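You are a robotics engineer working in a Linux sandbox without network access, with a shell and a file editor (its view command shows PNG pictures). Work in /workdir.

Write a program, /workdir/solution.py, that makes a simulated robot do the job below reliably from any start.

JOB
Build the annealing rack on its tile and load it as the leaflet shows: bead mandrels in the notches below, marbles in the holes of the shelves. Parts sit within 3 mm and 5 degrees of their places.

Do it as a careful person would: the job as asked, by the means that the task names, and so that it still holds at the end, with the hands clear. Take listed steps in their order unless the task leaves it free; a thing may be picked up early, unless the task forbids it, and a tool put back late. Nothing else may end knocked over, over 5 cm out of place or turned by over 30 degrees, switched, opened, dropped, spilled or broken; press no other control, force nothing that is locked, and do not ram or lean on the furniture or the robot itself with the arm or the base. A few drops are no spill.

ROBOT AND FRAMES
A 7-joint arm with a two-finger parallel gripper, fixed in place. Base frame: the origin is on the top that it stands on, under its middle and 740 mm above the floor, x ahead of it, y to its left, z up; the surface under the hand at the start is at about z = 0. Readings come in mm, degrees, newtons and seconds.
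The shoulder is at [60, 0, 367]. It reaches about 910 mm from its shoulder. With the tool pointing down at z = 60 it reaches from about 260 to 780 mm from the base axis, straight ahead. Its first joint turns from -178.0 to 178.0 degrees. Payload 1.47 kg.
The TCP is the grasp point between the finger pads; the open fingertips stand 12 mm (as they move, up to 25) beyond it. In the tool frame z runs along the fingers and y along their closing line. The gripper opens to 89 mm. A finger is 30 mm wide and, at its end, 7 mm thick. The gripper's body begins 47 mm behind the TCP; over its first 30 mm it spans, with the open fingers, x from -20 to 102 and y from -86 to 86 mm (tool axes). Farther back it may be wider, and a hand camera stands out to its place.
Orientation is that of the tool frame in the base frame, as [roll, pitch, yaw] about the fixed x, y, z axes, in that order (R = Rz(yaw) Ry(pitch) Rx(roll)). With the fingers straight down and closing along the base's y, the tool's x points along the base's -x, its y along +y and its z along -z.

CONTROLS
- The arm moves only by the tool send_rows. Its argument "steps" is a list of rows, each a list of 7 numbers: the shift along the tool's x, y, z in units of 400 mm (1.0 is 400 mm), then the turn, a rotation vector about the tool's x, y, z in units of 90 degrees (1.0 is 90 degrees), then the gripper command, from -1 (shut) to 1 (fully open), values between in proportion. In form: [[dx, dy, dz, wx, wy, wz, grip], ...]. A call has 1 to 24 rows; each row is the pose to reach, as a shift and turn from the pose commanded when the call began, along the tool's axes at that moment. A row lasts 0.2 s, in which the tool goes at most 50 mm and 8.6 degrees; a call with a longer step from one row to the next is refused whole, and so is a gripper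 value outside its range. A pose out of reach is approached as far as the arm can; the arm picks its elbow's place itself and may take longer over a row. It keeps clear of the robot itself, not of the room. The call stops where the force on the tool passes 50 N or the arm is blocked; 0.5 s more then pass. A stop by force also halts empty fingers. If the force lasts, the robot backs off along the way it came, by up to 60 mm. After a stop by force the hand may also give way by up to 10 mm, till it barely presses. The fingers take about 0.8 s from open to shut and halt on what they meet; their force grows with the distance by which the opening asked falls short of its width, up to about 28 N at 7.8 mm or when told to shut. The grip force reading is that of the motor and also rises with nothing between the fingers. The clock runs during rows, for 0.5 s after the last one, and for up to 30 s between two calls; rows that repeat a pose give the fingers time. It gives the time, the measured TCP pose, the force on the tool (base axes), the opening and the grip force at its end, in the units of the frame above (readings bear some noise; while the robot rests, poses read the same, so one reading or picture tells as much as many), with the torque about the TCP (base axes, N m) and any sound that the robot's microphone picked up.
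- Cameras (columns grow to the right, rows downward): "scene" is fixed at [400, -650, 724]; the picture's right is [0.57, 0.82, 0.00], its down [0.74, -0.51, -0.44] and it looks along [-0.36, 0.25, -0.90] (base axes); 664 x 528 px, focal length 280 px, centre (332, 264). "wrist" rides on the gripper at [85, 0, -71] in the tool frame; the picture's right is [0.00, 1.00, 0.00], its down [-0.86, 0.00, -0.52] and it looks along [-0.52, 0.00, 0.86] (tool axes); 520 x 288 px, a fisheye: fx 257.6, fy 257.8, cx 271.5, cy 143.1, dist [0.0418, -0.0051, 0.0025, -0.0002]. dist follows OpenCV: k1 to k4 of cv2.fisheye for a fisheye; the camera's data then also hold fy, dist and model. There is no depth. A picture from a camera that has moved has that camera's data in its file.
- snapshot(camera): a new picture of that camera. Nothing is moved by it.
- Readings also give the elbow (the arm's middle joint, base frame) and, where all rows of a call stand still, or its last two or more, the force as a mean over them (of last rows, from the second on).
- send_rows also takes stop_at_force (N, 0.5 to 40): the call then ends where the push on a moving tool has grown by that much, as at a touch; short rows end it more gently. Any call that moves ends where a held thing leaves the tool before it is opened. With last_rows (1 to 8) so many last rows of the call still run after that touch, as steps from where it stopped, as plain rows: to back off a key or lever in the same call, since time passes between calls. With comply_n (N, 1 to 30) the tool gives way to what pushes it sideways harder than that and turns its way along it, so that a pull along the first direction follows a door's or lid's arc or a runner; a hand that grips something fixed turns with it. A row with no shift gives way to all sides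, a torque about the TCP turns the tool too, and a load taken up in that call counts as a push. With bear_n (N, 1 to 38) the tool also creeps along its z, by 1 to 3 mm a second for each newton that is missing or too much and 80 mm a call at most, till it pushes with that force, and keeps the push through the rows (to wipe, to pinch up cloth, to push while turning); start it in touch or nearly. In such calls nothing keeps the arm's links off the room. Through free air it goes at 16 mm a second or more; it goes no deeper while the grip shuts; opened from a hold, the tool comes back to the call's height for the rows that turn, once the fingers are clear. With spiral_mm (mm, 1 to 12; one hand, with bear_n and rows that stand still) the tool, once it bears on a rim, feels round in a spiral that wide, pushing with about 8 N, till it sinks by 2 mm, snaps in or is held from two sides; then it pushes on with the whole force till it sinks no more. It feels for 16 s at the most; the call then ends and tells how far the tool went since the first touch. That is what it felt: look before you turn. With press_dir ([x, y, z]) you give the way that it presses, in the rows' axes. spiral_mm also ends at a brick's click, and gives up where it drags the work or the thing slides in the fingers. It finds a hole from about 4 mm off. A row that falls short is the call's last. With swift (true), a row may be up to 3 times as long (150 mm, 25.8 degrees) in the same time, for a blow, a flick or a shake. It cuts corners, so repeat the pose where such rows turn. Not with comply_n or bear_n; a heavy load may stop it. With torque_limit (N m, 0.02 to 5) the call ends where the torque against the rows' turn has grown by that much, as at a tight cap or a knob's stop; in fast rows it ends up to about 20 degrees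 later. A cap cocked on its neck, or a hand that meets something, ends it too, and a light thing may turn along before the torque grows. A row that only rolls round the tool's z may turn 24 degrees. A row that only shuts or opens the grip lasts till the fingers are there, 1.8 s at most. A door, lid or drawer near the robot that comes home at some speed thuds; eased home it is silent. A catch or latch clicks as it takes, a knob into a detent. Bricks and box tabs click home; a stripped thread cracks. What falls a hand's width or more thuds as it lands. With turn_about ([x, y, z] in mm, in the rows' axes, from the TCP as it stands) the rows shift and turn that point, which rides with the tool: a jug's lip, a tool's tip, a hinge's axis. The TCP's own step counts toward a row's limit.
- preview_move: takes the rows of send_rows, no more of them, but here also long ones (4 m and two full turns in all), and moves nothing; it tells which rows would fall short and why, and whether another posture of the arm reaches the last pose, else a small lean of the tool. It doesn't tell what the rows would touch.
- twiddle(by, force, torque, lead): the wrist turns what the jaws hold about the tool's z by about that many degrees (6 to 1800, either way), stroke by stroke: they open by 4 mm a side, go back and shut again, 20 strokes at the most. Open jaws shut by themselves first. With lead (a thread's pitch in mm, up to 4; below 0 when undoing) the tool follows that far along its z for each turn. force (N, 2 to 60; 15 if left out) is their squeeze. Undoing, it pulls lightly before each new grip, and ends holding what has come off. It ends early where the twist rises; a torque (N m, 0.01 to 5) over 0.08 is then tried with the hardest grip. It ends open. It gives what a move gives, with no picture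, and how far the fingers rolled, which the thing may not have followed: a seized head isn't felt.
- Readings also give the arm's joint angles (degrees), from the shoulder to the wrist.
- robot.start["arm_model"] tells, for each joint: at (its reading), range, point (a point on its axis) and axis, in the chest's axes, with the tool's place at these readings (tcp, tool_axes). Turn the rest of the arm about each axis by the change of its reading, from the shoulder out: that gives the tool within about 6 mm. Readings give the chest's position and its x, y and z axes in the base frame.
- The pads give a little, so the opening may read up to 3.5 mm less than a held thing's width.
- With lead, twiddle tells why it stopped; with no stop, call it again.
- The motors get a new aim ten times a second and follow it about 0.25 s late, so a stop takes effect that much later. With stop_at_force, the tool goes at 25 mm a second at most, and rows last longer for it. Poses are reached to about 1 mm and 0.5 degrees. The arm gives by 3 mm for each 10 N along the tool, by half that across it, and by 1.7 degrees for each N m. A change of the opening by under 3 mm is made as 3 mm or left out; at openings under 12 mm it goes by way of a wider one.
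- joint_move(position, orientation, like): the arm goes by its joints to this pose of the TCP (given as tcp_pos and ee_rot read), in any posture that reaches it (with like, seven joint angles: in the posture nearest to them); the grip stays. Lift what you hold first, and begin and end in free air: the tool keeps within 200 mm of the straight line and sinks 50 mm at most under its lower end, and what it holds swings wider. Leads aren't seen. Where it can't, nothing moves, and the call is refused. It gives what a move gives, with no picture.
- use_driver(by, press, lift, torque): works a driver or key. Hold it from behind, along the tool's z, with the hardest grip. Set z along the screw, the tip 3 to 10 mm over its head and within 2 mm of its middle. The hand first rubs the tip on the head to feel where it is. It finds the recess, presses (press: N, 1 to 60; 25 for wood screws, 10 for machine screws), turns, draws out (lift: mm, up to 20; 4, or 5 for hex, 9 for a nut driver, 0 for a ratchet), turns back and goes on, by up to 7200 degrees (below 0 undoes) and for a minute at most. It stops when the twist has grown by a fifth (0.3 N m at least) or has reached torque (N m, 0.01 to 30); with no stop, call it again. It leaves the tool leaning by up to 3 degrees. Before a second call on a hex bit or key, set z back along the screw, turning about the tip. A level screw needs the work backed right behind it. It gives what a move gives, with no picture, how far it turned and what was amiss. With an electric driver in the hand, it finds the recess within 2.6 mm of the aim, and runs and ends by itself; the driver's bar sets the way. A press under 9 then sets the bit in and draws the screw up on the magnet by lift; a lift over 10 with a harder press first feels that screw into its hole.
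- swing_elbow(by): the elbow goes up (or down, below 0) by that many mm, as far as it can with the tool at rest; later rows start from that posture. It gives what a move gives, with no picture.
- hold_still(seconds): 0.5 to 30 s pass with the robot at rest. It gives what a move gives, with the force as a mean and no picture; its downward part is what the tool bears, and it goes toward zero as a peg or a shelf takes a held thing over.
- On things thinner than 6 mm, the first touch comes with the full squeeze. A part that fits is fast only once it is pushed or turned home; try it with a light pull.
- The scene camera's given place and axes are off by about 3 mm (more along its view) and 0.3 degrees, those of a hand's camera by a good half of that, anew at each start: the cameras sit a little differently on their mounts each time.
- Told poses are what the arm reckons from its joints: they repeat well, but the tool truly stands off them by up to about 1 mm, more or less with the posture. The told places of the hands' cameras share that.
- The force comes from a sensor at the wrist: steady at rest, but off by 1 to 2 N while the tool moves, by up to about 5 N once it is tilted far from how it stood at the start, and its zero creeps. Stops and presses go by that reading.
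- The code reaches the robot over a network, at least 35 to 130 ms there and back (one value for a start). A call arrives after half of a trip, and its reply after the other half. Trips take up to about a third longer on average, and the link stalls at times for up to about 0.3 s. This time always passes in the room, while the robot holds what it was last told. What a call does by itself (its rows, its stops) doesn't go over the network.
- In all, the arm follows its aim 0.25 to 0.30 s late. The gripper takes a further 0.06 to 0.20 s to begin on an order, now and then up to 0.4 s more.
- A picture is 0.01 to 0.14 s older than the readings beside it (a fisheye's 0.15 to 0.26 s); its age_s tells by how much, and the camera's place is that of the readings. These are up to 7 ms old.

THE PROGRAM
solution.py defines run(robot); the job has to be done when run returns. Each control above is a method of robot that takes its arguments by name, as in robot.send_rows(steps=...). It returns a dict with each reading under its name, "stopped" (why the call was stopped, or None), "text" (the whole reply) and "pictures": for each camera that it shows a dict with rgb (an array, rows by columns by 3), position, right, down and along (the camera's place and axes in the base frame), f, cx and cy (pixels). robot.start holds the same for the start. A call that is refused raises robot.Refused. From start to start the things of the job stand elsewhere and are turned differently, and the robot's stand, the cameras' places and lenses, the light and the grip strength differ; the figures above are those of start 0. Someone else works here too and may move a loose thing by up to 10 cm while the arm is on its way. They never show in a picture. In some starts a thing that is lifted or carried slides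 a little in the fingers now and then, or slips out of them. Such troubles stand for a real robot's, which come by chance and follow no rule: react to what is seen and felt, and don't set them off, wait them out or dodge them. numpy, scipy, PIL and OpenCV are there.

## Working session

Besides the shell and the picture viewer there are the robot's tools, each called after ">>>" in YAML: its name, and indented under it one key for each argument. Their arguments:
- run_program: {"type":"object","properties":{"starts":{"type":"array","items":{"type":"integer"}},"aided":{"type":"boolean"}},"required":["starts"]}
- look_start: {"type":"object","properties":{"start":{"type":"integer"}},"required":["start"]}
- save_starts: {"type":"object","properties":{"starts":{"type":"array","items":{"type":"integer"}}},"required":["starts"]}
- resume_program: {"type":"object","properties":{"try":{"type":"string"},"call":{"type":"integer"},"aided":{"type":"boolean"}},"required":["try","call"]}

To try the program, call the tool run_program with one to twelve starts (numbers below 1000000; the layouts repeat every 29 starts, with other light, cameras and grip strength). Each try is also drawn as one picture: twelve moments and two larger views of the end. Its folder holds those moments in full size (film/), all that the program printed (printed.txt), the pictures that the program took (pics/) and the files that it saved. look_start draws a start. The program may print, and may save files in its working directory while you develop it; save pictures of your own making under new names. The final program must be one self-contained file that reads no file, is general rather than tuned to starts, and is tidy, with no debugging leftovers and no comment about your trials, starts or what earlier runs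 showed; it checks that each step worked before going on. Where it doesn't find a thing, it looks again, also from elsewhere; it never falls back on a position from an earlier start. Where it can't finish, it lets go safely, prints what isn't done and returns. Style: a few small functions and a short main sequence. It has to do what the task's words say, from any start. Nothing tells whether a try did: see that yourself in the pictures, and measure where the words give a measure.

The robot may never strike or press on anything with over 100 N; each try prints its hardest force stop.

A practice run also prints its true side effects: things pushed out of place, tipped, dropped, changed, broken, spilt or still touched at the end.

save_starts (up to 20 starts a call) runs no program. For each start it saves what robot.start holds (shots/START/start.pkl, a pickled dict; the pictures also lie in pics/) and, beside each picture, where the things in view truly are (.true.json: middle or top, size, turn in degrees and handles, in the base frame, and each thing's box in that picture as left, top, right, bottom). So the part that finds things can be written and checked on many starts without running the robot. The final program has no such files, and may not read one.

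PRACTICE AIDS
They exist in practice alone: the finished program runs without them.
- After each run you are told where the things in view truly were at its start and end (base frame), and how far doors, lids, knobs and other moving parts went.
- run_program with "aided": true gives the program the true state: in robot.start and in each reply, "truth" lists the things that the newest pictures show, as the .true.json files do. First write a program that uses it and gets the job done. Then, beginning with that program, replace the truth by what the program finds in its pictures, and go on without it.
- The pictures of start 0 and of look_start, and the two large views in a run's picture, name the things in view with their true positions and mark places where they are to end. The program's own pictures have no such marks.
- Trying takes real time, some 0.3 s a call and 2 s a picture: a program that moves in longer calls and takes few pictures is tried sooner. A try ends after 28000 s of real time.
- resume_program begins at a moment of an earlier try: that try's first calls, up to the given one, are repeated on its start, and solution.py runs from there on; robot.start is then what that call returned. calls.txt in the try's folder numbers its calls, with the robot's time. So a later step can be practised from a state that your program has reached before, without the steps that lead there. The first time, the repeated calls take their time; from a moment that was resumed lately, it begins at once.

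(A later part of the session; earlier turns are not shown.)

```bash
cd /workdir; cat src/a_geom.py src/b_kit.py src/c_vision.py
```

```text
"""Builds the annealing rack on its tile and loads it.

Lengths are in mm and angles in degrees. Poses are 4x4 matrices in the kit's
frame: its origin is on the table under the tile's middle, x runs along the
tile, y toward the leaflet and z up.
"""
import contextlib
import functools
import itertools
from dataclasses import dataclass, field

import cv2
import numpy as np
from scipy import ndimage
from scipy.spatial.transform import Rotation

X, Y, Z = np.eye(3)
inv = np.linalg.inv


# ---------------------------------------------------------------- geometry

def pose(place=(0, 0, 0), turn=(0, 0, 0)):
    """The pose with this origin and this rotation vector."""
    matrix = np.eye(4)
    matrix[:3, :3] = cv2.Rodrigues(np.radians(np.array(turn, float)))[0]
    matrix[:3, 3] = place
    return matrix


def turn(axis, angle):
    return pose(turn=axis * angle)


def turn_of(matrix):
    return Rotation.from_matrix(matrix[:3, :3]).as_rotvec(degrees=True)


def hand_pose(place, heading, lean=0):
    """Fingers down, the camera toward `heading` and raised by `lean`."""
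    return pose(place) @ turn(Z, heading) @ turn(Y, -lean) @ turn(X, 180)


def apply(matrix, points):
    return np.asarray(points) @ matrix[:3, :3].T + matrix[:3, 3]


def unit(vectors):
    return vectors / (np.linalg.norm(vectors, axis=-1, keepdims=True) + 1e-9)


def angle_between(a, b):
    return np.degrees(np.arccos(np.clip(unit(a) @ unit(b), -1, 1)))


def raised(frame, height):
    return pose(Z * height) @ frame


def swung(frame, axis, onto):
    """The frame, turned about its origin by the least turn that takes `axis` onto `onto`."""
    result = frame.copy()
    result[:3, :3] = turn(unit(np.cross(axis, onto)), angle_between(axis, onto))[:3, :3] @ frame[:3, :3]
    return result


def spread(poses, points):
    """The points as carried by each of many poses: (poses, points, 3)."""
    return points @ poses[:, :3, :3].transpose(0, 2, 1) + poses[:, None, :3, 3]


def grid(*ranges):
    return np.stack(np.meshgrid(*ranges, indexing="ij"), -1).reshape(-1, len(ranges))


class Body:
    """A union of solids, each (frame, half sizes, radius about z, radius all round)."""

    def __init__(self, solids=()):
        self.solids = list(solids)

    def __add__(self, other):
        return Body(self.solids + other.solids)

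    def at(self, frame):
        return Body((frame @ solid[0], *solid[1:]) for solid in self.solids)

    def distance(self, points, far=40.0):
        """Signed distance of the points from the body, capped at `far`."""
        flat = np.asarray(points, float).reshape(-1, 3)
        nearest = np.full(len(flat), far)
        low, high = flat.min(0, initial=np.inf) - far, flat.max(0, initial=-np.inf) + far
        for frame, half, corner, ball in self.solids:
            extent = np.abs(frame[:3, :3]) @ half
            if (frame[:3, 3] + extent < low).any() or (frame[:3, 3] - extent > high).any():
                continue
            x, y, z = (np.abs((flat - frame[:3, 3]) @ frame[:3, :3]) - half + ball).T
            side = outside(x + corner, y + corner) - corner
            nearest = np.minimum(nearest, outside(side, z) - ball)
        return nearest.reshape(np.shape(points)[:-1])

    def skin(self, step):
        """Points on the surface of each solid, about `step` apart."""
        points = [np.zeros((0, 3))]
        for frame, half, corner, ball in self.solids:
            shell = grid(*(np.linspace(-h, h, int(np.ceil(2 * h / step)) + 1) for h in half))
            shell = shell[(np.abs(shell) > half - 1e-6).any(1)]
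            if corner:
                shell[:, :2] *= corner / np.maximum(np.linalg.norm(shell[:, :2], axis=1, keepdims=True), corner)
            points.append(apply(frame, unit(shell) * ball if ball else shell))
        return np.vstack(points)


def outside(a, b):
    """Signed distance from the quarter plane where a and b are both negative."""
    return np.sqrt(np.maximum(a, 0) ** 2 + np.maximum(b, 0) ** 2) + np.minimum(np.maximum(a, b), 0)


def box(xs, ys, zs):
    ends = np.array([xs, ys, zs], float)
    return Body([(pose(ends.mean(1)), np.ptp(ends, axis=1) / 2, 0, 0)])


def rod(radius, zs, x=0, y=0):
    return Body([(pose((x, y, np.mean(zs))), np.array([radius, radius, np.ptp(zs) / 2]), radius, 0)])


def ball(radius):
    return Body([(pose(), np.full(3, float(radius)), 0, radius)])


def union(bodies):
    return sum(bodies, Body())


# An outline is an array of samples, each five vectors: a point, the tangent,
# the normals of the two faces that meet there, and three radii. A sample with
# radii lies on the axis of a round surface and stands for its contour.

def rims(corners, zs, step=8, sharp=True):
    """The edges of a prism. Clockwise corners make it a hole."""
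    starts = np.c_[corners, np.zeros(len(corners))]
    sides = np.roll(starts, -1, 0) - starts
    normals = np.cross(unit(sides), Z)
    samples = []
    for start, side, normal, before in zip(starts, sides, normals, np.roll(normals, 1, 0)):
        count = max(1, round(np.linalg.norm(side) / step))
        for share, (z, face) in itertools.product((np.arange(count) + 0.5) / count, zip(zs[::-1], (Z, -Z))):
            samples.append([start + share * side + z * Z, unit(side), normal, face, 0 * X])
        if sharp and len(zs) == 2:
            samples += [[start + z * Z, Z, normal, before, 0 * X] for z in np.linspace(*zs, 5)[1:-1]]
    return np.array(samples)


def oblong(half_x, half_y, x=0, y=0):
    return np.array([(-1, -1), (1, -1), (1, 1), (-1, 1)]) * (half_x, half_y) + (x, y)


def circle(radius, x=0, y=0, count=16):
    angles = np.arange(count) * 2 * np.pi / count
    return np.c_[np.cos(angles), np.sin(angles)] * radius / np.cos(np.pi / count) + (x, y)


def hole_rims(radius, places, zs):
    return np.vstack([rims(circle(radius, *place)[::-1], zs, sharp=False) for place in places])


def flanks(radius, zs):
    """The two contour lines of a rod along z."""
    return np.array([[z * Z, side * Z, 0 * X, 0 * X, np.full(3, radius)] for z in zs for side in (1, -1)])


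def globe(*radii):
    return np.array([[0 * X, unit(way), 0 * X, 0 * X, radii] for way in grid(*[(-1., 0., 1.)] * 3) if way.any()])


def contour(outline, eyes):
    """The outline's points as seen from each eye, and which of them face it."""
    points, tangents, normals, others, radii = outline.transpose(1, 0, 2)
    rays = unit(points - eyes[:, None])
    across = np.cross(tangents, rays)
    facing = np.minimum((rays * normals).sum(-1), (rays * others).sum(-1)) < -0.05
    rounded = (radii[:, 0] > 0) & (np.linalg.norm(across, axis=-1) > 0.2)
    return points + radii * unit(radii * across), facing | rounded


# ---------------------------------------------------------------- the kit

SIDES = (-1, 1)
MAT_TOP, TILE_TOP = 14, 30
TILE_HOLES = [(x, y) for y in (40, -40) for x in (-91, 91)]
NOTCHES = (-54, -18, 18, 54)

TABLE = box((-600, 600), (-283, 517), (-50, 0))
WALL = box((-2000, 2000), (500, 600), (0, 2000))
MAT = box((-310, 310), (-220, 100), (0, MAT_TOP))
TILE = box((-104, 104), (-66, 66), (MAT_TOP, TILE_TOP))
HOLDERS = union(
    body for s in SIDES for body in (
        box((s * 152, s * 180), (-9, 79), (MAT_TOP, 28)),
        box((s * 152, s * 180), (-179, -91), (MAT_TOP, 25)),
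        box((s * 203.5, s * 228.5), (-96.5, 56.5), (MAT_TOP, 25)),
        box((s * 258, s * 298), (-120, 40), (MAT_TOP, 26)),
        box((s * 24, s * 32), (-197, -113), (MAT_TOP, 39)),
        box((s * 108, s * 116), (-197, -113), (MAT_TOP, 39)),
        box((s * 104, s * 117), (-12, 12), (MAT_TOP, 24)),
        box((s * 70, s * 94), (-79, 79), (MAT_TOP, 24))))
FIXTURES = TABLE + MAT + TILE + HOLDERS
ROBOT_STAND = (box((-138, 138), (-136, 218), (58, 100)) + rod(110, (0, 58))
               + rod(68, (100, 430), 60) + rod(45, (100, 1200), -110, 170))

TILE_OUTLINE = np.vstack(
    [rims(oblong(104, 66), [TILE_TOP], 6), hole_rims(6.5, TILE_HOLES, [TILE_TOP])]
    + [rims(oblong(70.7, 6.6, 0, s * 40)[::-1], [TILE_TOP], 5) for s in SIDES])
KIT_OUTLINE = np.vstack(
    [TILE_OUTLINE, rims(oblong(310, 160, 0, -60), [MAT_TOP], 16)]
    + [rims(oblong(14, 44, s * 166, 35), [28]) for s in SIDES]
    + [hole_rims(6.6, [(s * 166, 5), (s * 166, 65)], [28]) for s in SIDES])


@dataclass(eq=False)
class Kind:
    """A kind of thing: its shape and colour, and how it can lie and be held."""
    name: str
    body: Body
    outline: np.ndarray
    core: np.ndarray          # points that show the thing's own colour
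    colour: tuple             # ranges of brightness, red, blue and red + blue
    postures: list            # turns in which it is searched for
    symmetries: list = field(default_factory=lambda: [pose()])
    grips: list = field(default_factory=list)
    homes: list = field(default_factory=list)     # its places in the holders
    goals: list = field(default_factory=list)     # its places in the rack
    sink: float = 0                               # how deep it goes into such a place
    stands: list = field(default_factory=list)    # turns for setting it down (x away from the robot), handiest first


@dataclass(eq=False)
class Grip:
    hand: np.ndarray          # the hand's pose in the part's frame
    width: float
    cost: float


def tip_reach(gap):
    """How far the fingertips stand beyond the TCP at this opening."""
    return np.interp(gap, (22, 35, 50, 70, 89), (25.3, 24.7, 22.9, 18.8, 12.4))


def grip(frame, width, lean, depth, cost=0.0):
    """Fingers closing along the frame's y, their tips `depth` past its origin."""
    hand = frame @ hand_pose((0, 0, 0), 0, lean) @ pose((0, 0, depth - tip_reach(width)))
    return Grip(hand, width, cost)


def corner_depth(lean, below):
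    """The depth at which a leaning finger's lowest corner is `below` the grip point."""
    return (below - 15 * abs(np.sin(np.radians(lean)))) / np.cos(np.radians(lean))


def spins(axis, step, end=360):
    return [turn(axis, angle) for angle in np.arange(0, end, step)]


def products(*groups):
    return [np.linalg.multi_dot([pose(), *turns]) for turns in itertools.product(*groups)]


def rest_profile():
    corners = [(-70, -18), (70, -18), (70, 18)]
    for x in NOTCHES[::-1]:
        corners += [(x + 7.5, 18), (x + 2.8, 10), (x + 2.8, 7), (x - 2.8, 7), (x - 2.8, 10), (x - 7.5, 18)]
    return np.array(corners + [(-70, 18)])


UPRIGHT = turn(X, 90)         # a rest's y, which points to its notches, turned up
LYING = turn(Y, 90)           # a rod's z turned level
ROUND = products(spins(Z, 15), spins(X, 180))
LEANS = (0, 15, -15, 30, -30, 45, -45)
FAN = [turn(Z, angle) for angle in LEANS]

REST = Kind(
    "rest",
    box((-70, 70), (-18, 7), (-6, 6)) + union(
        box(xs, (7, 18), (-6, 6)) for xs in ((-70, -61), (-47, -25), (-11, 11), (25, 47), (61, 70))),
    rims(rest_profile(), (-6, 6), 5),
    grid((-64, -36, 0, 36, 64), (0, 13), [0]),
    ((-4, 1), (0.35, 1.2), (-0.6, -0.12), (0.04, 0.8)),
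    products(spins(Z, 6), [turn(X, roll) for roll in (0, 45, 90, -45)]) + products(spins(Z, 15), [LYING]),
    spins(Y, 180),
    [grip(pose((x, 9, 0)) @ inv(UPRIGHT), 12, lean, corner_depth(lean, below), abs(x) / 25 + (10 - below) / 3)
     for x in (0, 36, -36) for lean in LEANS for below in (10, 6)]
    + [grip(pose((x, 0, 0)) @ turn(Z, side), 36, lean, corner_depth(lean, 4.5), 1 + abs(x) / 15)
       for x in (0, 30, -30) for side in (0, 180) for lean in LEANS]
    + [grip(pose((x, 0, 0)) @ turn(Z, side), 36, 0, depth, 6 - depth + abs(x) / 15)
       for x in (0, 25, -25, 48, -48) for side in (0, 180) for depth in (2, 0, -2.3)],
    [pose((s * 216, -20, 35)) @ turn(Z, 90) @ UPRIGHT for s in SIDES],
    [pose((0, y, 37)) @ UPRIGHT for y in (40, -40)], 11,
    [products(spins(Z, 30, 180), [UPRIGHT]), products(FAN, [turn(Z, -90) @ LYING]), products(FAN, spins(Z, 180))])

MANDREL = Kind(
    "mandrel",
    ball(10) + rod(2, (-62, 62)),
    np.vstack([globe(10, 10, 12.6), flanks(2.3, (-22, -19, -16, 16, 19, 22)),
               flanks(2, [s * z for s in SIDES for z in range(28, 62, 5)]),
               rims(circle(2, count=4), (-62, 62), sharp=False), rims(circle(2.3, count=4), (-24, 24), sharp=False)]),
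    grid((-4, 4), (-4, 4), (-5, 0, 5)),
    ((-1.2, 1), (-0.8, -0.1), (0.24, 1.5), (0.1, 1)),
    products(spins(Z, 6, 180), [LYING]),
    ROUND,
    [grip(inv(LYING), 20, lean, 8.5) for lean in LEANS],
    [pose((s * 70, y, 33)) @ LYING for s in SIDES for y in (-130, -180)],
    [pose((x, 0, 46)) @ turn(Z, 90) @ LYING for x in NOTCHES], 12,
    [products(spins(Z, 45, 180), [LYING])])

POST = Kind(
    "post",
    rod(11, (-26, 26)) + rod(6, (-36, 36)),
    np.vstack([flanks(11, np.linspace(-23, 23, 10)), flanks(6, (-33, -30, 30, 33)),
               rims(circle(11), (-26, 26), sharp=False), rims(circle(6, count=10), (-36, 36), sharp=False)]),
    np.vstack([grid((-4, 4), (-4, 4), (-20, 0, 20)), [(0, 0, -31), (0, 0, 31)]]),
    ((-0.68, 1), (-0.13, 0.12), (-0.07, 0.2), (0.008, 0.1)),
    [pose()] + products(spins(Z, 12, 180), [LYING]) + products(spins(Z, 20), [turn(Y, 68), turn(Y, 42)]),
    ROUND,
    [grip(pose((0, 0, 12)), 22, lean, 11) for lean in (0, 15, -15, 30, -30)]
    + [grip(pose((0, 0, z)), 22, s * lean, corner_depth(90 - lean, 9), 1 + abs(z - 6) / 10)
       for z in (6, -2, 14, 22, 30) for s in SIDES for lean in (45, 55, 35, 65, 75, 90) if z < 0.4 * lean - 1]
    + [grip(pose((0, 0, z)), 22, s * lean, corner_depth(90 - lean, below), 4 + abs(z) / 10)
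       for z in (0, 10, 18, 30) for s in SIDES for lean, below in ((90, 3.5), (75, 4), (75, 6), (55, 4.5), (45, 5))
       if z < 0.4 * lean - 5]
    + [grip(UPRIGHT @ pose((x, 0, 0), Z * skew), 72, 0, depth, 7 - depth / 2 + abs(x) / 4 + abs(skew) / 3)
       for x in (0, 4, -4, 9, -9) for depth in (8, 4) for skew in (0, 8, -8, 16, -16)],
    [pose((s * 166, y, 54)) for s in SIDES for y in (5, 65)],
    [pose((x, y, 56)) for x, y in TILE_HOLES], 10,
    [[pose()], products(FAN[:3], [LYING])])

SHELF = Kind(
    "shelf",
    box((-103, 103), (-25, 25), (-6, 6)),
    np.vstack([rims(oblong(103, 25), (-6, 6)), hole_rims(6.6, [(-91, 0), (91, 0)], (-6, 6)),
               hole_rims(7.3, [(-36, 0), (36, 0)], (-6, 6))]),
    grid(np.linspace(-95, 95, 5), (-17, 17), [4]),
    ((-0.6, 1), (-0.09, 0.1), (-0.1, 0.08), (-0.05, 0.05)),
    spins(Z, 4, 180),
    products(spins(Z, 180), spins(X, 180)),
    [grip(pose((x, 0, 0), X * s * roll), 50, lean, corner_depth(lean, below), abs(x) / 10 + roll / 2 + cost)
     for x in (0, 25, -25) for lean in LEANS[:5] for s in SIDES
     for roll, below, cost in ((0, 13, 0), (0, 4, 3), (8, 11, 0), (13.5, 8, 0), (17, 6.5, 2)) if roll or s > 0],
    [pose((s * 278, -40, 32)) @ turn(Z, 90) for s in SIDES],
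    [pose((0, y, 88)) for y in (40, -40)], 10,
    [spins(Z, 90, 180)])

MARBLE = Kind(
    "marble",
    ball(14),
    globe(14, 14, 14),
    grid((-6, 6), (-6, 6), (-6, 6)),
    ((-1.2, 1), (-1.5, -0.15), (-0.35, 0.1), (-2, -0.14)),
    [pose()],
    products(spins(Z, 15), [turn(Y, lean) for lean in LEANS]),
    [grip(pose(), 28, 0, depth, 8 - depth) for depth in (8, 5)],
< truncated lines 362-421 >
...   """A picture with its camera's pose and whatever of the hand it shows."""

    def __init__(self, picture, camera, hand=Body(), white=(0, 0, 0)):
        self.picture, self.camera = picture, camera
        self.focal, self.centre = (picture["f"], picture.get("fy", picture["f"])), (picture["cx"], picture["cy"])
        self.smooth = cv2.GaussianBlur(picture["rgb"].astype(np.float32), (0, 0), 0.7)
        self.tones = tones_of(picture["rgb"]) - np.float32(white)
        self.tones[(self.smooth > (248, 200, 160)).all(-1), 1:] = GLARE
        self.clear = np.zeros(self.smooth.shape[:2], np.uint8)
        self.clear[3:-3, 8:-8] = 1
        self.maps = {}
        self.mask(hand)

    @property
    def eye(self):
        return self.camera[:3, 3]

    def bend(self, angle):
        """How far from the picture's centre a ray at this angle lands, in focal lengths."""
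        if self.picture.get("model") == "fisheye":
            return angle * np.polyval([*self.picture["dist"][::-1], 1], angle * angle)
        return np.tan(angle)

    def project(self, points, camera=None):
        camera = self.camera if camera is None else camera
        local = (points - camera[:3, 3]) @ camera[:3, :3]
        radius = np.hypot(local[..., 0], local[..., 1]) + 1e-9
        bent = self.bend(np.minimum(np.arctan2(radius, local[..., 2]), 1.5))
        return local[..., :2] * (bent / radius)[..., None] * self.focal + self.centre

    def mask(self, body):
        """Leaves out the pixels that look at the body."""
        rows, columns = self.clear.shape
        flat = (grid(np.arange(rows), np.arange(columns))[:, ::-1] - self.centre) / self.focal
        angles = np.linspace(0, 1.5, 100)
        angle = np.interp(np.linalg.norm(flat, axis=1), self.bend(angles), angles)
        rays = self.camera[:3, :3] @ np.vstack([unit(flat).T * np.sin(angle), np.cos(angle)])
        for frame, half, _, _ in body.solids:
            eye, ways = apply(inv(frame), self.eye)[:, None], frame[:3, :3].T @ rays + 1e-9
            ends = (-half[:, None] - eye) / ways, (half[:, None] - eye) / ways
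            enter, leave = np.minimum(*ends).max(0), np.maximum(*ends).min(0)
            self.clear[((leave > enter) & (enter > 0)).reshape(rows, columns)] = 0

    def index(self, pixels):
        """Row and column of each pixel; all outside fall on the border."""
        rows, columns = self.clear.shape
        whole = np.rint(pixels).astype(int)
        return whole[..., 1].clip(0, rows - 1), whole[..., 0].clip(0, columns - 1)

    def colour_map(self, kind):
        """How well each pixel has the kind's colour, from 0 to 1."""
        if kind not in self.maps:
            light, red, blue = cv2.split(self.tones)
            margins = [np.minimum(tone - low, high - tone) / soft for tone, (low, high), soft in
                       zip((light, red, blue, red + blue), kind.colour, (0.2, 0.03, 0.03, 0.02))]
            self.maps[kind] = np.clip(np.min(margins, 0) + 0.5, 0, 1)
        return self.maps[kind]

    def edge_map(self):
        """For eight directions, how surely an edge runs that way near each pixel."""
        if "edges" not in self.maps:
            dy, dx = np.gradient(cv2.GaussianBlur(self.smooth, (0, 0), 0.6), axis=(0, 1))
            total = (dx * dx + dy * dy).sum(-1)
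            layers = []
            for angle in np.arange(8) * np.pi / 8:
                across = ((dy * np.cos(angle) - dx * np.sin(angle)) ** 2).sum(-1)
                sure = (across / (total + 1e-3)) ** 3 * across / (across + 25)
                layers.append(cv2.GaussianBlur(cv2.dilate(sure, np.ones((2, 2))), (0, 0), 1.0))
            self.maps["edges"] = np.dstack(layers)
        return self.maps["edges"]

    def sees(self, points, own, others):
        """Which points are in the picture and hidden neither by their own body nor by others."""
        steps = np.array([1.5, 3, 5, 8, 12, 16, 21, 27, 34, 42, 50, 60, 70, 82, 95])
        rays = points[:, None] + unit(self.eye - points)[:, None] * steps[:, None]
        return ((self.clear[self.index(self.project(points))] > 0)
                & (own.distance(rays, 2) > -0.3).all(1)
                & (others.distance(rays, 2) > np.minimum(steps / 8 - 0.5, 1.2)).all(1))

    def match(self, outline, frame, own, others, reach):
        """Finds the edge near each visible outline point, up to `reach` pixels off.

        Gives the points (in their own frame), the normals in the picture, the
        pixels found and a weight that is near 0 where there is no edge."""
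        points, facing = (a[0] for a in contour(outline, apply(inv(frame), self.eye)[None]))
        facing[facing] = self.sees(apply(frame, points[facing]), own.at(frame), others)
        points, tangents = points[facing], outline[facing, 1]
        pixels = self.project(apply(frame, points))
        normals = unit(self.project(apply(frame, points + 0.2 * tangents)) - pixels)[:, ::-1] * (1, -1)
        if not len(points):
            return points, normals, pixels, np.zeros(0)
        offsets = np.arange(-reach - 1, reach + 1.01, 0.5)
        lines = pixels[:, None] + normals[:, None] * offsets[:, None]
        along = normals[:, None, ::-1] * (1, -1)
        strips = [cv2.remap(self.smooth, np.float32(lines + s * along), None, cv2.INTER_CUBIC) for s in (-1, 0, 1)]
        profile = np.mean(strips, 0)
        slope = np.linalg.norm(profile[:, 2:] - profile[:, :-2], axis=-1)
        left, middle, right = slope[:, :-2], slope[:, 1:-1], slope[:, 2:]
        offsets = offsets[2:-2] + 0.25 * (left - right) / np.minimum(left - 2 * middle + right, -1e-6)
        sure = np.where((middle >= left) & (middle > right), middle ** 2 / (middle ** 2 + 30), 0)
        best = np.argmax(sure * middle ** 0.25 / (1 + (offsets / reach) ** 2), axis=1)
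        chosen = np.arange(len(points)), best
        found = pixels + normals * np.clip(offsets[chosen], -reach, reach)[:, None]
        return points, normals, found, sure[chosen]


def adjust(misses, weights, values, slack, scale):
    """Robust least squares on `misses(values)`, each value held near 0 by its slack."""
    for _ in range(4):
        miss = misses(values)
        slopes = np.transpose([(misses(values + 0.01 * step) - miss) / 0.01 for step in np.eye(len(values))])
        weighted = slopes.T * weights / (1 + (miss / scale) ** 2) ** 2 / max(scale, 1.0) ** 2
        values = values - np.linalg.solve(weighted @ slopes + np.diag(slack ** -2.0),
                                          weighted @ miss + values / slack ** 2)
    return values


def fit(outline, own, guess, views, others, slack, about=None, reaches=(6, 4, 2.5, 1.5)):
    """Moves an outline onto the edges in the views; gives its pose and the share that matched.

    `slack` tells how far it may shift along, and turn about, the axes of the
    frame `about` (its own if left out). With six more figures the cameras may
    move alike on their mount, and stay so."""
    slack, about = np.array(slack, float), guess if about is None else about
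    values, cameras = 0 * slack, [view.camera for view in views]

    def placed(values):
        mount = pose(values[6:9], values[9:]) if len(values) > 6 else pose()
        return about @ pose(values[:3], values[3:6]) @ inv(about) @ guess, [camera @ mount for camera in cameras]

    def misses(values):
        frame, moved = placed(values)
        return np.concatenate([((view.project(apply(frame, points), camera) - found) * normals).sum(1)
                               for view, camera, (points, normals, found, _) in zip(views, moved, matches)])

    frame = guess
    for reach in reaches:
        matches = [view.match(outline, frame, own, others, reach) for view in views]
        weights = np.concatenate([match[3] for match in matches])
        values = adjust(misses, weights, values, slack, reach / 2)
        frame, moved = placed(values)
        for view, camera in zip(views, moved):
            view.camera = camera
    return frame, (weights * np.exp(-misses(values) ** 2 / 1.5)).sum() / (len(weights) + 4)


def colour_share(kind, poses, views):
    """For each pose, how much of the thing's core has its colour in the views."""
    points = spread(poses, kind.core)
    hits, seen = 0, 0.5
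    for view in views:
        index = view.index(view.project(points))
        hits = hits + (view.colour_map(kind)[index] * view.clear[index]).sum(1)
        seen = seen + view.clear[index].sum(1)
    return hits / seen


def edge_share(kind, poses, views, samples):
    """For each pose, how much of the thing's outline lies on edges in the views."""
    outline = np.random.default_rng(0).permutation(kind.outline)[:samples]
    turns = poses[:, :3, :3].transpose(0, 2, 1)
    tangents = outline[:, 1] @ turns
    hits, seen = 0, samples / 10
    for view in views:
        points, facing = contour(outline, (turns @ (view.eye - poses[:, :3, 3])[..., None])[..., 0])
        points = points @ turns + poses[:, None, :3, 3]
        pixels = view.project(points)
        way = view.project(points + tangents) - pixels
        direction = np.rint(np.arctan2(way[..., 1], way[..., 0]) * 8 / np.pi).astype(int) % 8
        index = view.index(pixels)
        facing = facing * view.clear[index]
        hits = hits + (view.edge_map()[(*index, direction)] * facing).sum(1)
        seen = seen + facing.sum(1)
    return hits / seen


def likeness(kind, poses, views, samples=100):
    return edge_share(kind, poses, views, samples) * colour_share(kind, poses, views)


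def climb(kind, start, views, free=np.ones(6)):
    """Improves a rough pose by trying ever smaller changes."""
    random = np.random.default_rng(0)
    swing = 400 / max(np.abs(kind.outline[:, 0]).max(), 30)
    for size in (1, 1, 0.6, 0.6, 0.35, 0.2):
        steps = random.normal(size=(100, 6)) * (random.random((100, 6)) < 0.6) * size * free
        steps[0] = 0
        poses = np.tile(start, (len(steps), 1, 1))
        poses[:, :3, :3] = Rotation.from_rotvec(steps[:, 3:] * swing, degrees=True).as_matrix() @ start[:3, :3]
        poses[:, :3, 3] += steps[:, :3] * (3, 3, 5)
        scores = likeness(kind, poses, views)
        start = poses[scores.argmax()]
    return start, scores.max()


def distinct(poses, scores, count, apart):
    """The best poses that are at least `apart` from each other."""
    chosen = []
    while len(chosen) < count and scores.max(initial=0) > 0:
        chosen.append(poses[scores.argmax()])
        scores = np.where(np.linalg.norm(poses[:, :3, 3] - chosen[-1][:3, 3], axis=1) < apart, 0, scores)
    return chosen


def best_of(kind, poses, views, count, apart):
    """Sifts many poses by colour first and then, ever more closely, by edges."""
    def in_batches(measure, *options):
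        return np.concatenate([np.zeros(0)] + [measure(kind, poses[i:i + 1000], views, *options)
                                               for i in range(0, len(poses), 1000)])

    colours = in_batches(colour_share)
    poses = poses[colours > max(0.3, 0.55 * colours.max(initial=0))]
    poses = poses[np.argsort(-in_batches(edge_share, 24))[:3000]]
    return distinct(poses, in_batches(likeness), count, apart)


def candidates(kind, views, ground, walls):
    """Rough poses in which a thing of this kind may lie on the ground, clear of the walls."""
    step, low = 4, np.array([-640, -440])
    heights = np.zeros((320, 220))
    tops = ground.skin(3)
    cells = np.rint((tops[:, :2] - low) / step).astype(int).clip(0, np.array(heights.shape) - 1)
    np.maximum.at(heights, tuple(cells.T), tops[:, 2])

    def height(places):
        cells = np.rint((places[..., :2] - low) / step).astype(int)
        return heights[cells[..., 0], cells[..., 1]]

    places = grid(np.arange(-500, 501, 5), np.arange(-285, 301, 5), [0.0])
    places = places[walls.distance(places + 20 * Z) > 8]
    columns = places[:, None] + (height(places)[:, None] + np.arange(2, 45, 8))[..., None] * Z
    hits, seen = 0, 0.3
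    for view in views:
        index = view.index(view.project(columns))
        busy = cv2.dilate(view.edge_map().max(-1), np.ones((17, 17))) > 0.35
        hits = hits + (cv2.blur(view.colour_map(kind), (5, 5)) * busy * view.clear)[index]
        seen = seen + view.clear[index]
    places = places[(hits / seen).max(1) > 0.45]
    skin, poses = kind.body.skin(8), []
    for posture in kind.postures:
        points = apply(posture, skin)
        points = points[np.argsort(points[:, 2])[:len(points) // 2:1 + len(points) // 60]]
        batch = np.tile(posture, (len(places), 1, 1))
        batch[:, :3, 3] = places + (height(places[:, None] + points) - points[:, 2]).max(1)[:, None] * Z
        poses.append(batch)
    return best_of(kind, np.concatenate(poses), views, 20, 14)


def kit_in(views):
    """The kit's rough pose in the base frame, by its pattern of colours, and how well that matched."""
    step = 5
    span = np.arange(-1100, 1101, step)
    floor = grid(span, span, [22.0])
    layers = [(MAT, (-0.8, -0.06, 0.16)), (HOLDERS, (-0.3, 0.2, -0.28)), (TILE, (0, 0, 0))]
    layers += [(kind.body.at(home), tone) for kind, tone in
               ((SHELF, (0, 0, 0)), (MARBLE, (0, -0.35, 0)), (MANDREL, (0, -0.2, 0.5))) for home in kind.homes]
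    near = np.arange(-400, 401, step)
    pattern = np.tile(np.float32([0, -0.06, 0.11]), (len(near), len(near), 1))
    for body, tone in layers:
        covered = body.distance(grid(near, near, (12, 22, 32))).reshape(len(near), len(near), 3).min(-1) < 1
        pattern[covered] = tone

    def contrast(tones):
        tones = np.float32(tones * (1, 2, 2))
        return np.clip(cv2.GaussianBlur(tones, (0, 0), 1.5) - cv2.GaussianBlur(tones, (0, 0), 10), -0.4, 0.4)

    scene = 0
    for view in views:
        index = view.index(view.project(floor).reshape(len(span), len(span), 2))
        scene = scene + contrast(np.maximum(view.tones[index], (-1.2, -1, -1))) * view.clear[index][..., None]
    scene = np.float32(scene + np.random.default_rng(0).normal(0, 0.02, scene.shape))
    best, middle = (-1, None), len(near) // 2
    for yaw in np.arange(0, 360, 2.5):
        turned = cv2.warpAffine(contrast(pattern), cv2.getRotationMatrix2D((middle, middle), yaw, 1), pattern.shape[:2])
        _, score, _, (column, row) = cv2.minMaxLoc(cv2.matchTemplate(scene, turned, cv2.TM_CCORR_NORMED))
        if score > best[0]:
            best = score, pose((span[row + middle], span[column + middle], 0), Z * yaw)
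    return best[1]


def leaflet_in(views):
    """The pose of the leaflet, which stands behind the mat."""
    places = grid(np.arange(-200, 201, 6), np.arange(104, 260, 4), [6.0])
    poses = np.tile(LEAFLET.postures, (len(places), 1, 1))
    poses[:, :3, 3] = np.repeat(places, len(LEAFLET.postures), 0)
    fits = [fit(LEAFLET.outline, Body(), guess, views, FIXTURES, (8, 3, 4, 0.3, 2, 1))
            for guess in best_of(LEAFLET, poses, views, 6, 8)]
    return max(fits, key=lambda found: found[1], default=(None, 0))
```

```bash
cd /workdir; tail -32 src/b_kit.py; head -32 src/c_vision.py; cat src/d_arm.py
```

```text
    rims(oblong(210, 148.5, 0, 148.5), [0], 10),
    np.vstack([grid(np.linspace(-204, 204, 15), [4], [0]), grid((-206, 206), (20, 50, 80), [0])]),
    ((-0.4, 1), (-0.04, 0.06), (-0.02, 0.1), (0.02, 0.11)),
    [turn(Z, yaw) @ turn(X, 60) for yaw in range(-30, 31, 2)])

PARTS = (REST, MANDREL, POST, SHELF, MARBLE)


def hand_body(gap):
    """The fingers and the rest of the hand at this opening, in the tool's frame."""
    inner, tip = gap / 2, tip_reach(gap)
    fingers = union(
        body for s in SIDES for body in (
            box((-15, 15), (s * inner, s * (inner + 7)), (tip - 7, tip)),
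            box((-15, 15), (s * inner, s * (inner + 10)), (tip - 16, tip - 7)),
            box((-15, 15), (s * inner, s * (inner + 13)), (tip - 42, tip - 16))))
    links = union(
        body for s in SIDES for body in (
            box((-17, 17), (s * inner, s * (inner + 22)), (tip - 56, tip - 40)),
            box((-17, 17), (s * inner, s * (inner + 37)), (tip - 70, tip - 54)),
            box((-10, 10), (s * inner, s * (55 + 0.36 * gap)), (tip - 95, tip - 66))))
    housing = (box((-22, 22), (-54, 54), (-150, -47)) + union(rod(38, (-150, -80), 0, s * 12) for s in SIDES)
               + box((-62, -38), (-18, 18), (-128, -85)) + rod(44, (-260, -150))
               + box((38, 95), (-7, 7), (-140, -95))
               + box((-15, 15), (-15, 15), (-30, 1)).at(pose((85, 0, -71)) @ turn(Y, -31)))
    return fingers, links + housing


@functools.cache
def hand_skin(gap):
    fingers, rest = hand_body(gap)
    return fingers.skin(5), rest.skin(12)


# ---------------------------------------------------------------- vision

GLARE = (0, 0.03)             # the colour taken for overexposed pixels: that of any pale thing


def camera_pose(picture):
    matrix = pose(picture["position"])
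    axes = np.transpose([picture[key] for key in ("right", "down", "along")])
    matrix[:3, :3] = Rotation.from_matrix(axes).as_matrix()
    return matrix


def tones_of(rgb):
    """Log brightness, and log ratios of red and of blue to green."""
    red, green, blue = cv2.split(np.log(cv2.GaussianBlur(rgb.astype(np.float32), (0, 0), 1.0) + 2))
    return np.dstack([green - np.percentile(green, 85), red - green, blue - green])


class View:
    """A picture with its camera's pose and whatever of the hand it shows."""

    def __init__(self, picture, camera, hand=Body(), white=(0, 0, 0)):
        self.picture, self.camera = picture, camera
        self.focal, self.centre = (picture["f"], picture.get("fy", picture["f"])), (picture["cx"], picture["cy"])
        self.smooth = cv2.GaussianBlur(picture["rgb"].astype(np.float32), (0, 0), 0.7)
        self.tones = tones_of(picture["rgb"]) - np.float32(white)
        self.tones[(self.smooth > (248, 200, 160)).all(-1), 1:] = GLARE
        self.clear = np.zeros(self.smooth.shape[:2], np.uint8)
        self.clear[3:-3, 8:-8] = 1
        self.maps = {}


# ---------------------------------------------------------------- the arm

OPEN = 89
FOREARM = 58                  # how far its axis keeps from things
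JOINT_EASE = np.array([1, 1, 0.16, 1, 1, 1, 1])
TUCKED = (-15, 0, 85)         # joints 2 to 4 when the hand is high over the table
WRISTS = ((0, 50), (0, -30), (70, 40), (-70, 40))


class Trouble(Exception):
    """A step that did not work."""


class NoWay(Trouble):
    """A pose that the arm cannot get to."""


def reading_pose(reading):
    matrix = pose(reading["tcp_pos"])
    matrix[:3, :3] = Rotation.from_euler("xyz", reading["ee_rot"], degrees=True).as_matrix()
    return matrix


class Kinematics:
    """The arm's joints, from the model that the robot gives (base frame)."""

    def __init__(self, start):
        model = start["arm_model"]
        chest = np.eye(4)
        chest[:3, :3] = np.transpose(start["chest axes"])
        chest[:3, 3] = start["chest position"]
        self.at = np.array(model["at"])
        self.low, self.high = np.transpose(model["range"]) + [[8], [-8]]
        self.low[3], self.high[3] = 27, 172       # the elbow neither stretched nor folded
        self.points = apply(chest, model["point"])
        self.axes = unit(np.array(model["axis"]) @ chest[:3, :3].T)
        self.tool = reading_pose(start)

    def forward(self, joints):
        """The tool's pose, and a point on and the direction of each axis."""
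        chain, points, axes = np.eye(4), [], []
        for point, axis, angle in zip(self.points, self.axes, joints - self.at):
            points.append(apply(chain, point))
            axes.append(chain[:3, :3] @ axis)
            link = turn(axis, angle)
            link[:3, 3] = point - link[:3, :3] @ point
            chain = chain @ link
        return chain @ self.tool, np.array(points), np.array(axes)

    def solve(self, target, joints):
        """The joints nearest to the given ones that reach the target, or None."""
        joints = np.clip(joints, self.low, self.high)
        for _ in range(30):
            tool, points, axes = self.forward(joints)
            miss = np.r_[target[:3, 3] - tool[:3, 3], 4 * turn_of(target @ inv(tool))]
            if np.linalg.norm(miss) < 0.5:
                return joints
            rates = np.vstack([np.cross(axes, tool[:3, 3] - points).T * np.pi / 180, axes.T * 4])
            ease = JOINT_EASE
            for _ in range(2):
                step = ease * (rates.T @ np.linalg.solve(rates * ease @ rates.T + 0.02 * np.eye(6), miss))
                ease = ease * np.where(step > 0, joints < self.high, joints > self.low)
            joints = np.clip(joints + step * min(1, 20 / np.abs(step).max()), self.low, self.high)
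        return None

    def postures(self, target):
        """Elbow-up postures that reach the target, the plainest first."""
        wrist = apply(target, (0, 0, -247)) - self.points[0]
        heading = np.degrees(np.arctan2(wrist[1], wrist[0]))
        side = target[:3, 0] + target[:3, 2] * target[2, 0]
        roll = heading - np.degrees(np.arctan2(side[1], side[0]))
        for twist, bend in WRISTS if np.linalg.norm(wrist) < 735 else ():
            joints = self.solve(target, [heading, 15, 0, 115, twist, bend, (roll - twist + 180) % 360 - 180])
            if joints is not None and abs(joints[2]) < 45 and abs(joints[4] - twist) < 70:
                yield joints


class Arm:
    """The robot, moved and read in the kit's frame."""

    def __init__(self, robot):
        self.robot, self.reading = robot, robot.start
        self.kinematics = Kinematics(robot.start)
        self.aim, self.opening = reading_pose(robot.start), OPEN
        self.kit, self.mount, self.white = pose(), pose(), np.zeros(3)

    @property
    def hand(self):
        return inv(self.kit) @ reading_pose(self.reading)

    @property
    def gap(self):
        return self.reading["finger_gap"]

    @property
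    def force(self):
        return self.reading["force"] @ self.kit[:3, :3]

    def row(self, shift=0 * X, twist=0 * X):
        return [*map(float, shift / 400), *map(float, twist / 90), 2 * float(self.opening) / OPEN - 1]

    def jaws(self, opening):
        self.opening = min(opening, OPEN)
        self.reading = self.robot.send_rows(steps=[self.row()])

    def move(self, target, step=35, **options):
        """Goes straight to the target; tells whether nothing stopped it."""
        change = inv(self.aim) @ self.kit @ target
        shift, twist = change[:3, 3], turn_of(change)
        count = int(np.clip(np.ceil(max(np.linalg.norm(shift) / step, np.linalg.norm(twist) / 6)), 1, 24))
        rows = [self.row(shift * k / count, twist * k / count) for k in range(1, count + 1)]
        self.reading = self.robot.send_rows(steps=rows, **options)
        share = 1.0
        if self.reading["stopped"]:
            share = np.clip(apply(inv(self.aim), self.reading["tcp_pos"]) @ shift / (shift @ shift + 1e-6), 0, 1)
        self.aim = self.aim @ pose(shift * share, twist * share)
        if "the measured one" in self.reading["text"]:
            self.aim = reading_pose(self.reading)
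        return not self.reading["stopped"]

    def follow(self, joints, hands, world):
        """The joints after straight moves through these poses, or None if the arm would swing or touch."""
        for first, last in zip(hands, hands[1:]):
            change = inv(first) @ last
            for share in np.linspace(0, 1, 1 + int(np.ceil(np.linalg.norm(change[:3, 3]) / 45)))[1:]:
                before = joints
                joints = self.kinematics.solve(self.kit @ first @ pose(change[:3, 3] * share, turn_of(change) * share), joints)
                if joints is None or np.abs(joints - before).max() > 25 or not self.has_room(joints, world):
                    return None
        return joints

    def posture(self, hands, world):
        """The joints at the last of these poses, if one posture leads through all, else None."""
        for joints in self.kinematics.postures(self.kit @ hands[0]):
            if self.has_room(joints, world) and (joints := self.follow(joints, hands, world)) is not None:
                return joints
        return None

    def has_room(self, joints, world):
        """Whether the forearm keeps off the world and the wall."""
        points = apply(inv(self.kit), self.kinematics.forward(joints)[1])
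        return (world + WALL).distance(np.linspace(points[3], points[5], 8), 99).min() > FOREARM

    def hands_between(self, first, last):
        postures = np.linspace(first, last, 6 + int(np.abs(last - first).max() / 4))
        return postures, inv(self.kit) @ np.array([self.kinematics.forward(joints)[0] for joints in postures])

    def clear_way(self, first, last, load, world):
        """Whether hand, load and forearm keep well off the world from one posture to another."""
        postures, hands = self.hands_between(first, last)
        points = spread(hands, sum(hand_body(self.gap), load).skin(16))
        return (points[..., 2].min() > 95 and (world + WALL).distance(points).min() > 22
                and all(self.has_room(joints, world) for joints in postures))

    def route(self, target, onward, load, world, tucked):
        """A pose over the hand, one over the target, and postures that lead clear from one to the other."""
        for lift in (0, 20, 40, 65, 90, 120, 160, 220):
            level = min(self.hand[2, 3], target[2, 3]) + lift
            start, end = (raised(hand, max(0, level - hand[2, 3])) for hand in (self.hand, target))
            way = [self.follow(np.array(self.reading["joint angles"]), [self.hand, start], world),
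                   self.posture([*onward, target, end], world)]
            if way[0] is None or way[1] is None:
                continue
            if tucked:
                way[1:1] = [np.r_[joints[0], TUCKED, joints[4:]] for joints in way]
            if all(self.clear_way(*leg, load, world) for leg in zip(way, way[1:])):
                return start, end, way
        raise NoWay("there is no clear way")

    def swing(self, first, last):
        """Goes by the joints from one posture to another, in pieces if that is a wide arc."""
        postures, hands = self.hands_between(first, last)
        places = hands[:, :3, 3]
        strays = np.linalg.norm(places - np.linspace(places[0], places[-1], len(places)), axis=1)
        if strays.max() > 150 or places[:, 2].min() < places[[0, -1], 2].min() - 35:
            self.swing(first, (first + last) / 2)
            self.swing((first + last) / 2, last)
            return
        aim = self.kit @ hands[-1]
        angles = Rotation.from_matrix(aim[:3, :3]).as_euler("xyz", degrees=True)
        try:
            self.reading = self.robot.joint_move(
                position=aim[:3, 3].tolist(), orientation=angles.tolist(), like=last.tolist())
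        except self.robot.Refused as refusal:
            raise NoWay(str(refusal)) from refusal
        self.aim = reading_pose(self.reading) if self.reading["stopped"] else aim
        if self.reading["stopped"]:
            raise Trouble("stopped on the way")

    def travel(self, target, world, load=Body(), onward=(), tucked=False):
        """Goes up, across and down to the target, in a posture that leads on to the `onward` poses."""
        try:
            start, end, way = self.route(target, onward, load, world, tucked)
            if start[2, 3] > self.hand[2, 3] + 1 and not self.move(start):
                raise Trouble("stopped on the way up")
            for leg in zip(way, way[1:]):
                self.swing(*leg)
            if end[2, 3] > target[2, 3] + 1 and not self.move(target, 15, stop_at_force=8):
                raise Trouble("stopped on the way down")
        except NoWay:
            if tucked:
                raise
            self.travel(target, world, load, onward, tucked=True)

    def shoot(self, camera="wrist"):
        """A picture at rest, with the hand's pose in the base frame and its opening."""
        self.reading = self.robot.hold_still(seconds=0.5)
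        picture = self.robot.snapshot(camera=camera)["pictures"][camera]
        return picture, reading_pose(self.reading), self.gap

    def view(self, shot, shade=0.0):
        picture, hand, gap = shot
        camera = inv(self.kit) @ camera_pose(picture) @ self.mount
        return View(picture, camera, sum(hand_body(gap), Body()).at(inv(self.kit) @ hand), self.white - shade * X)
```

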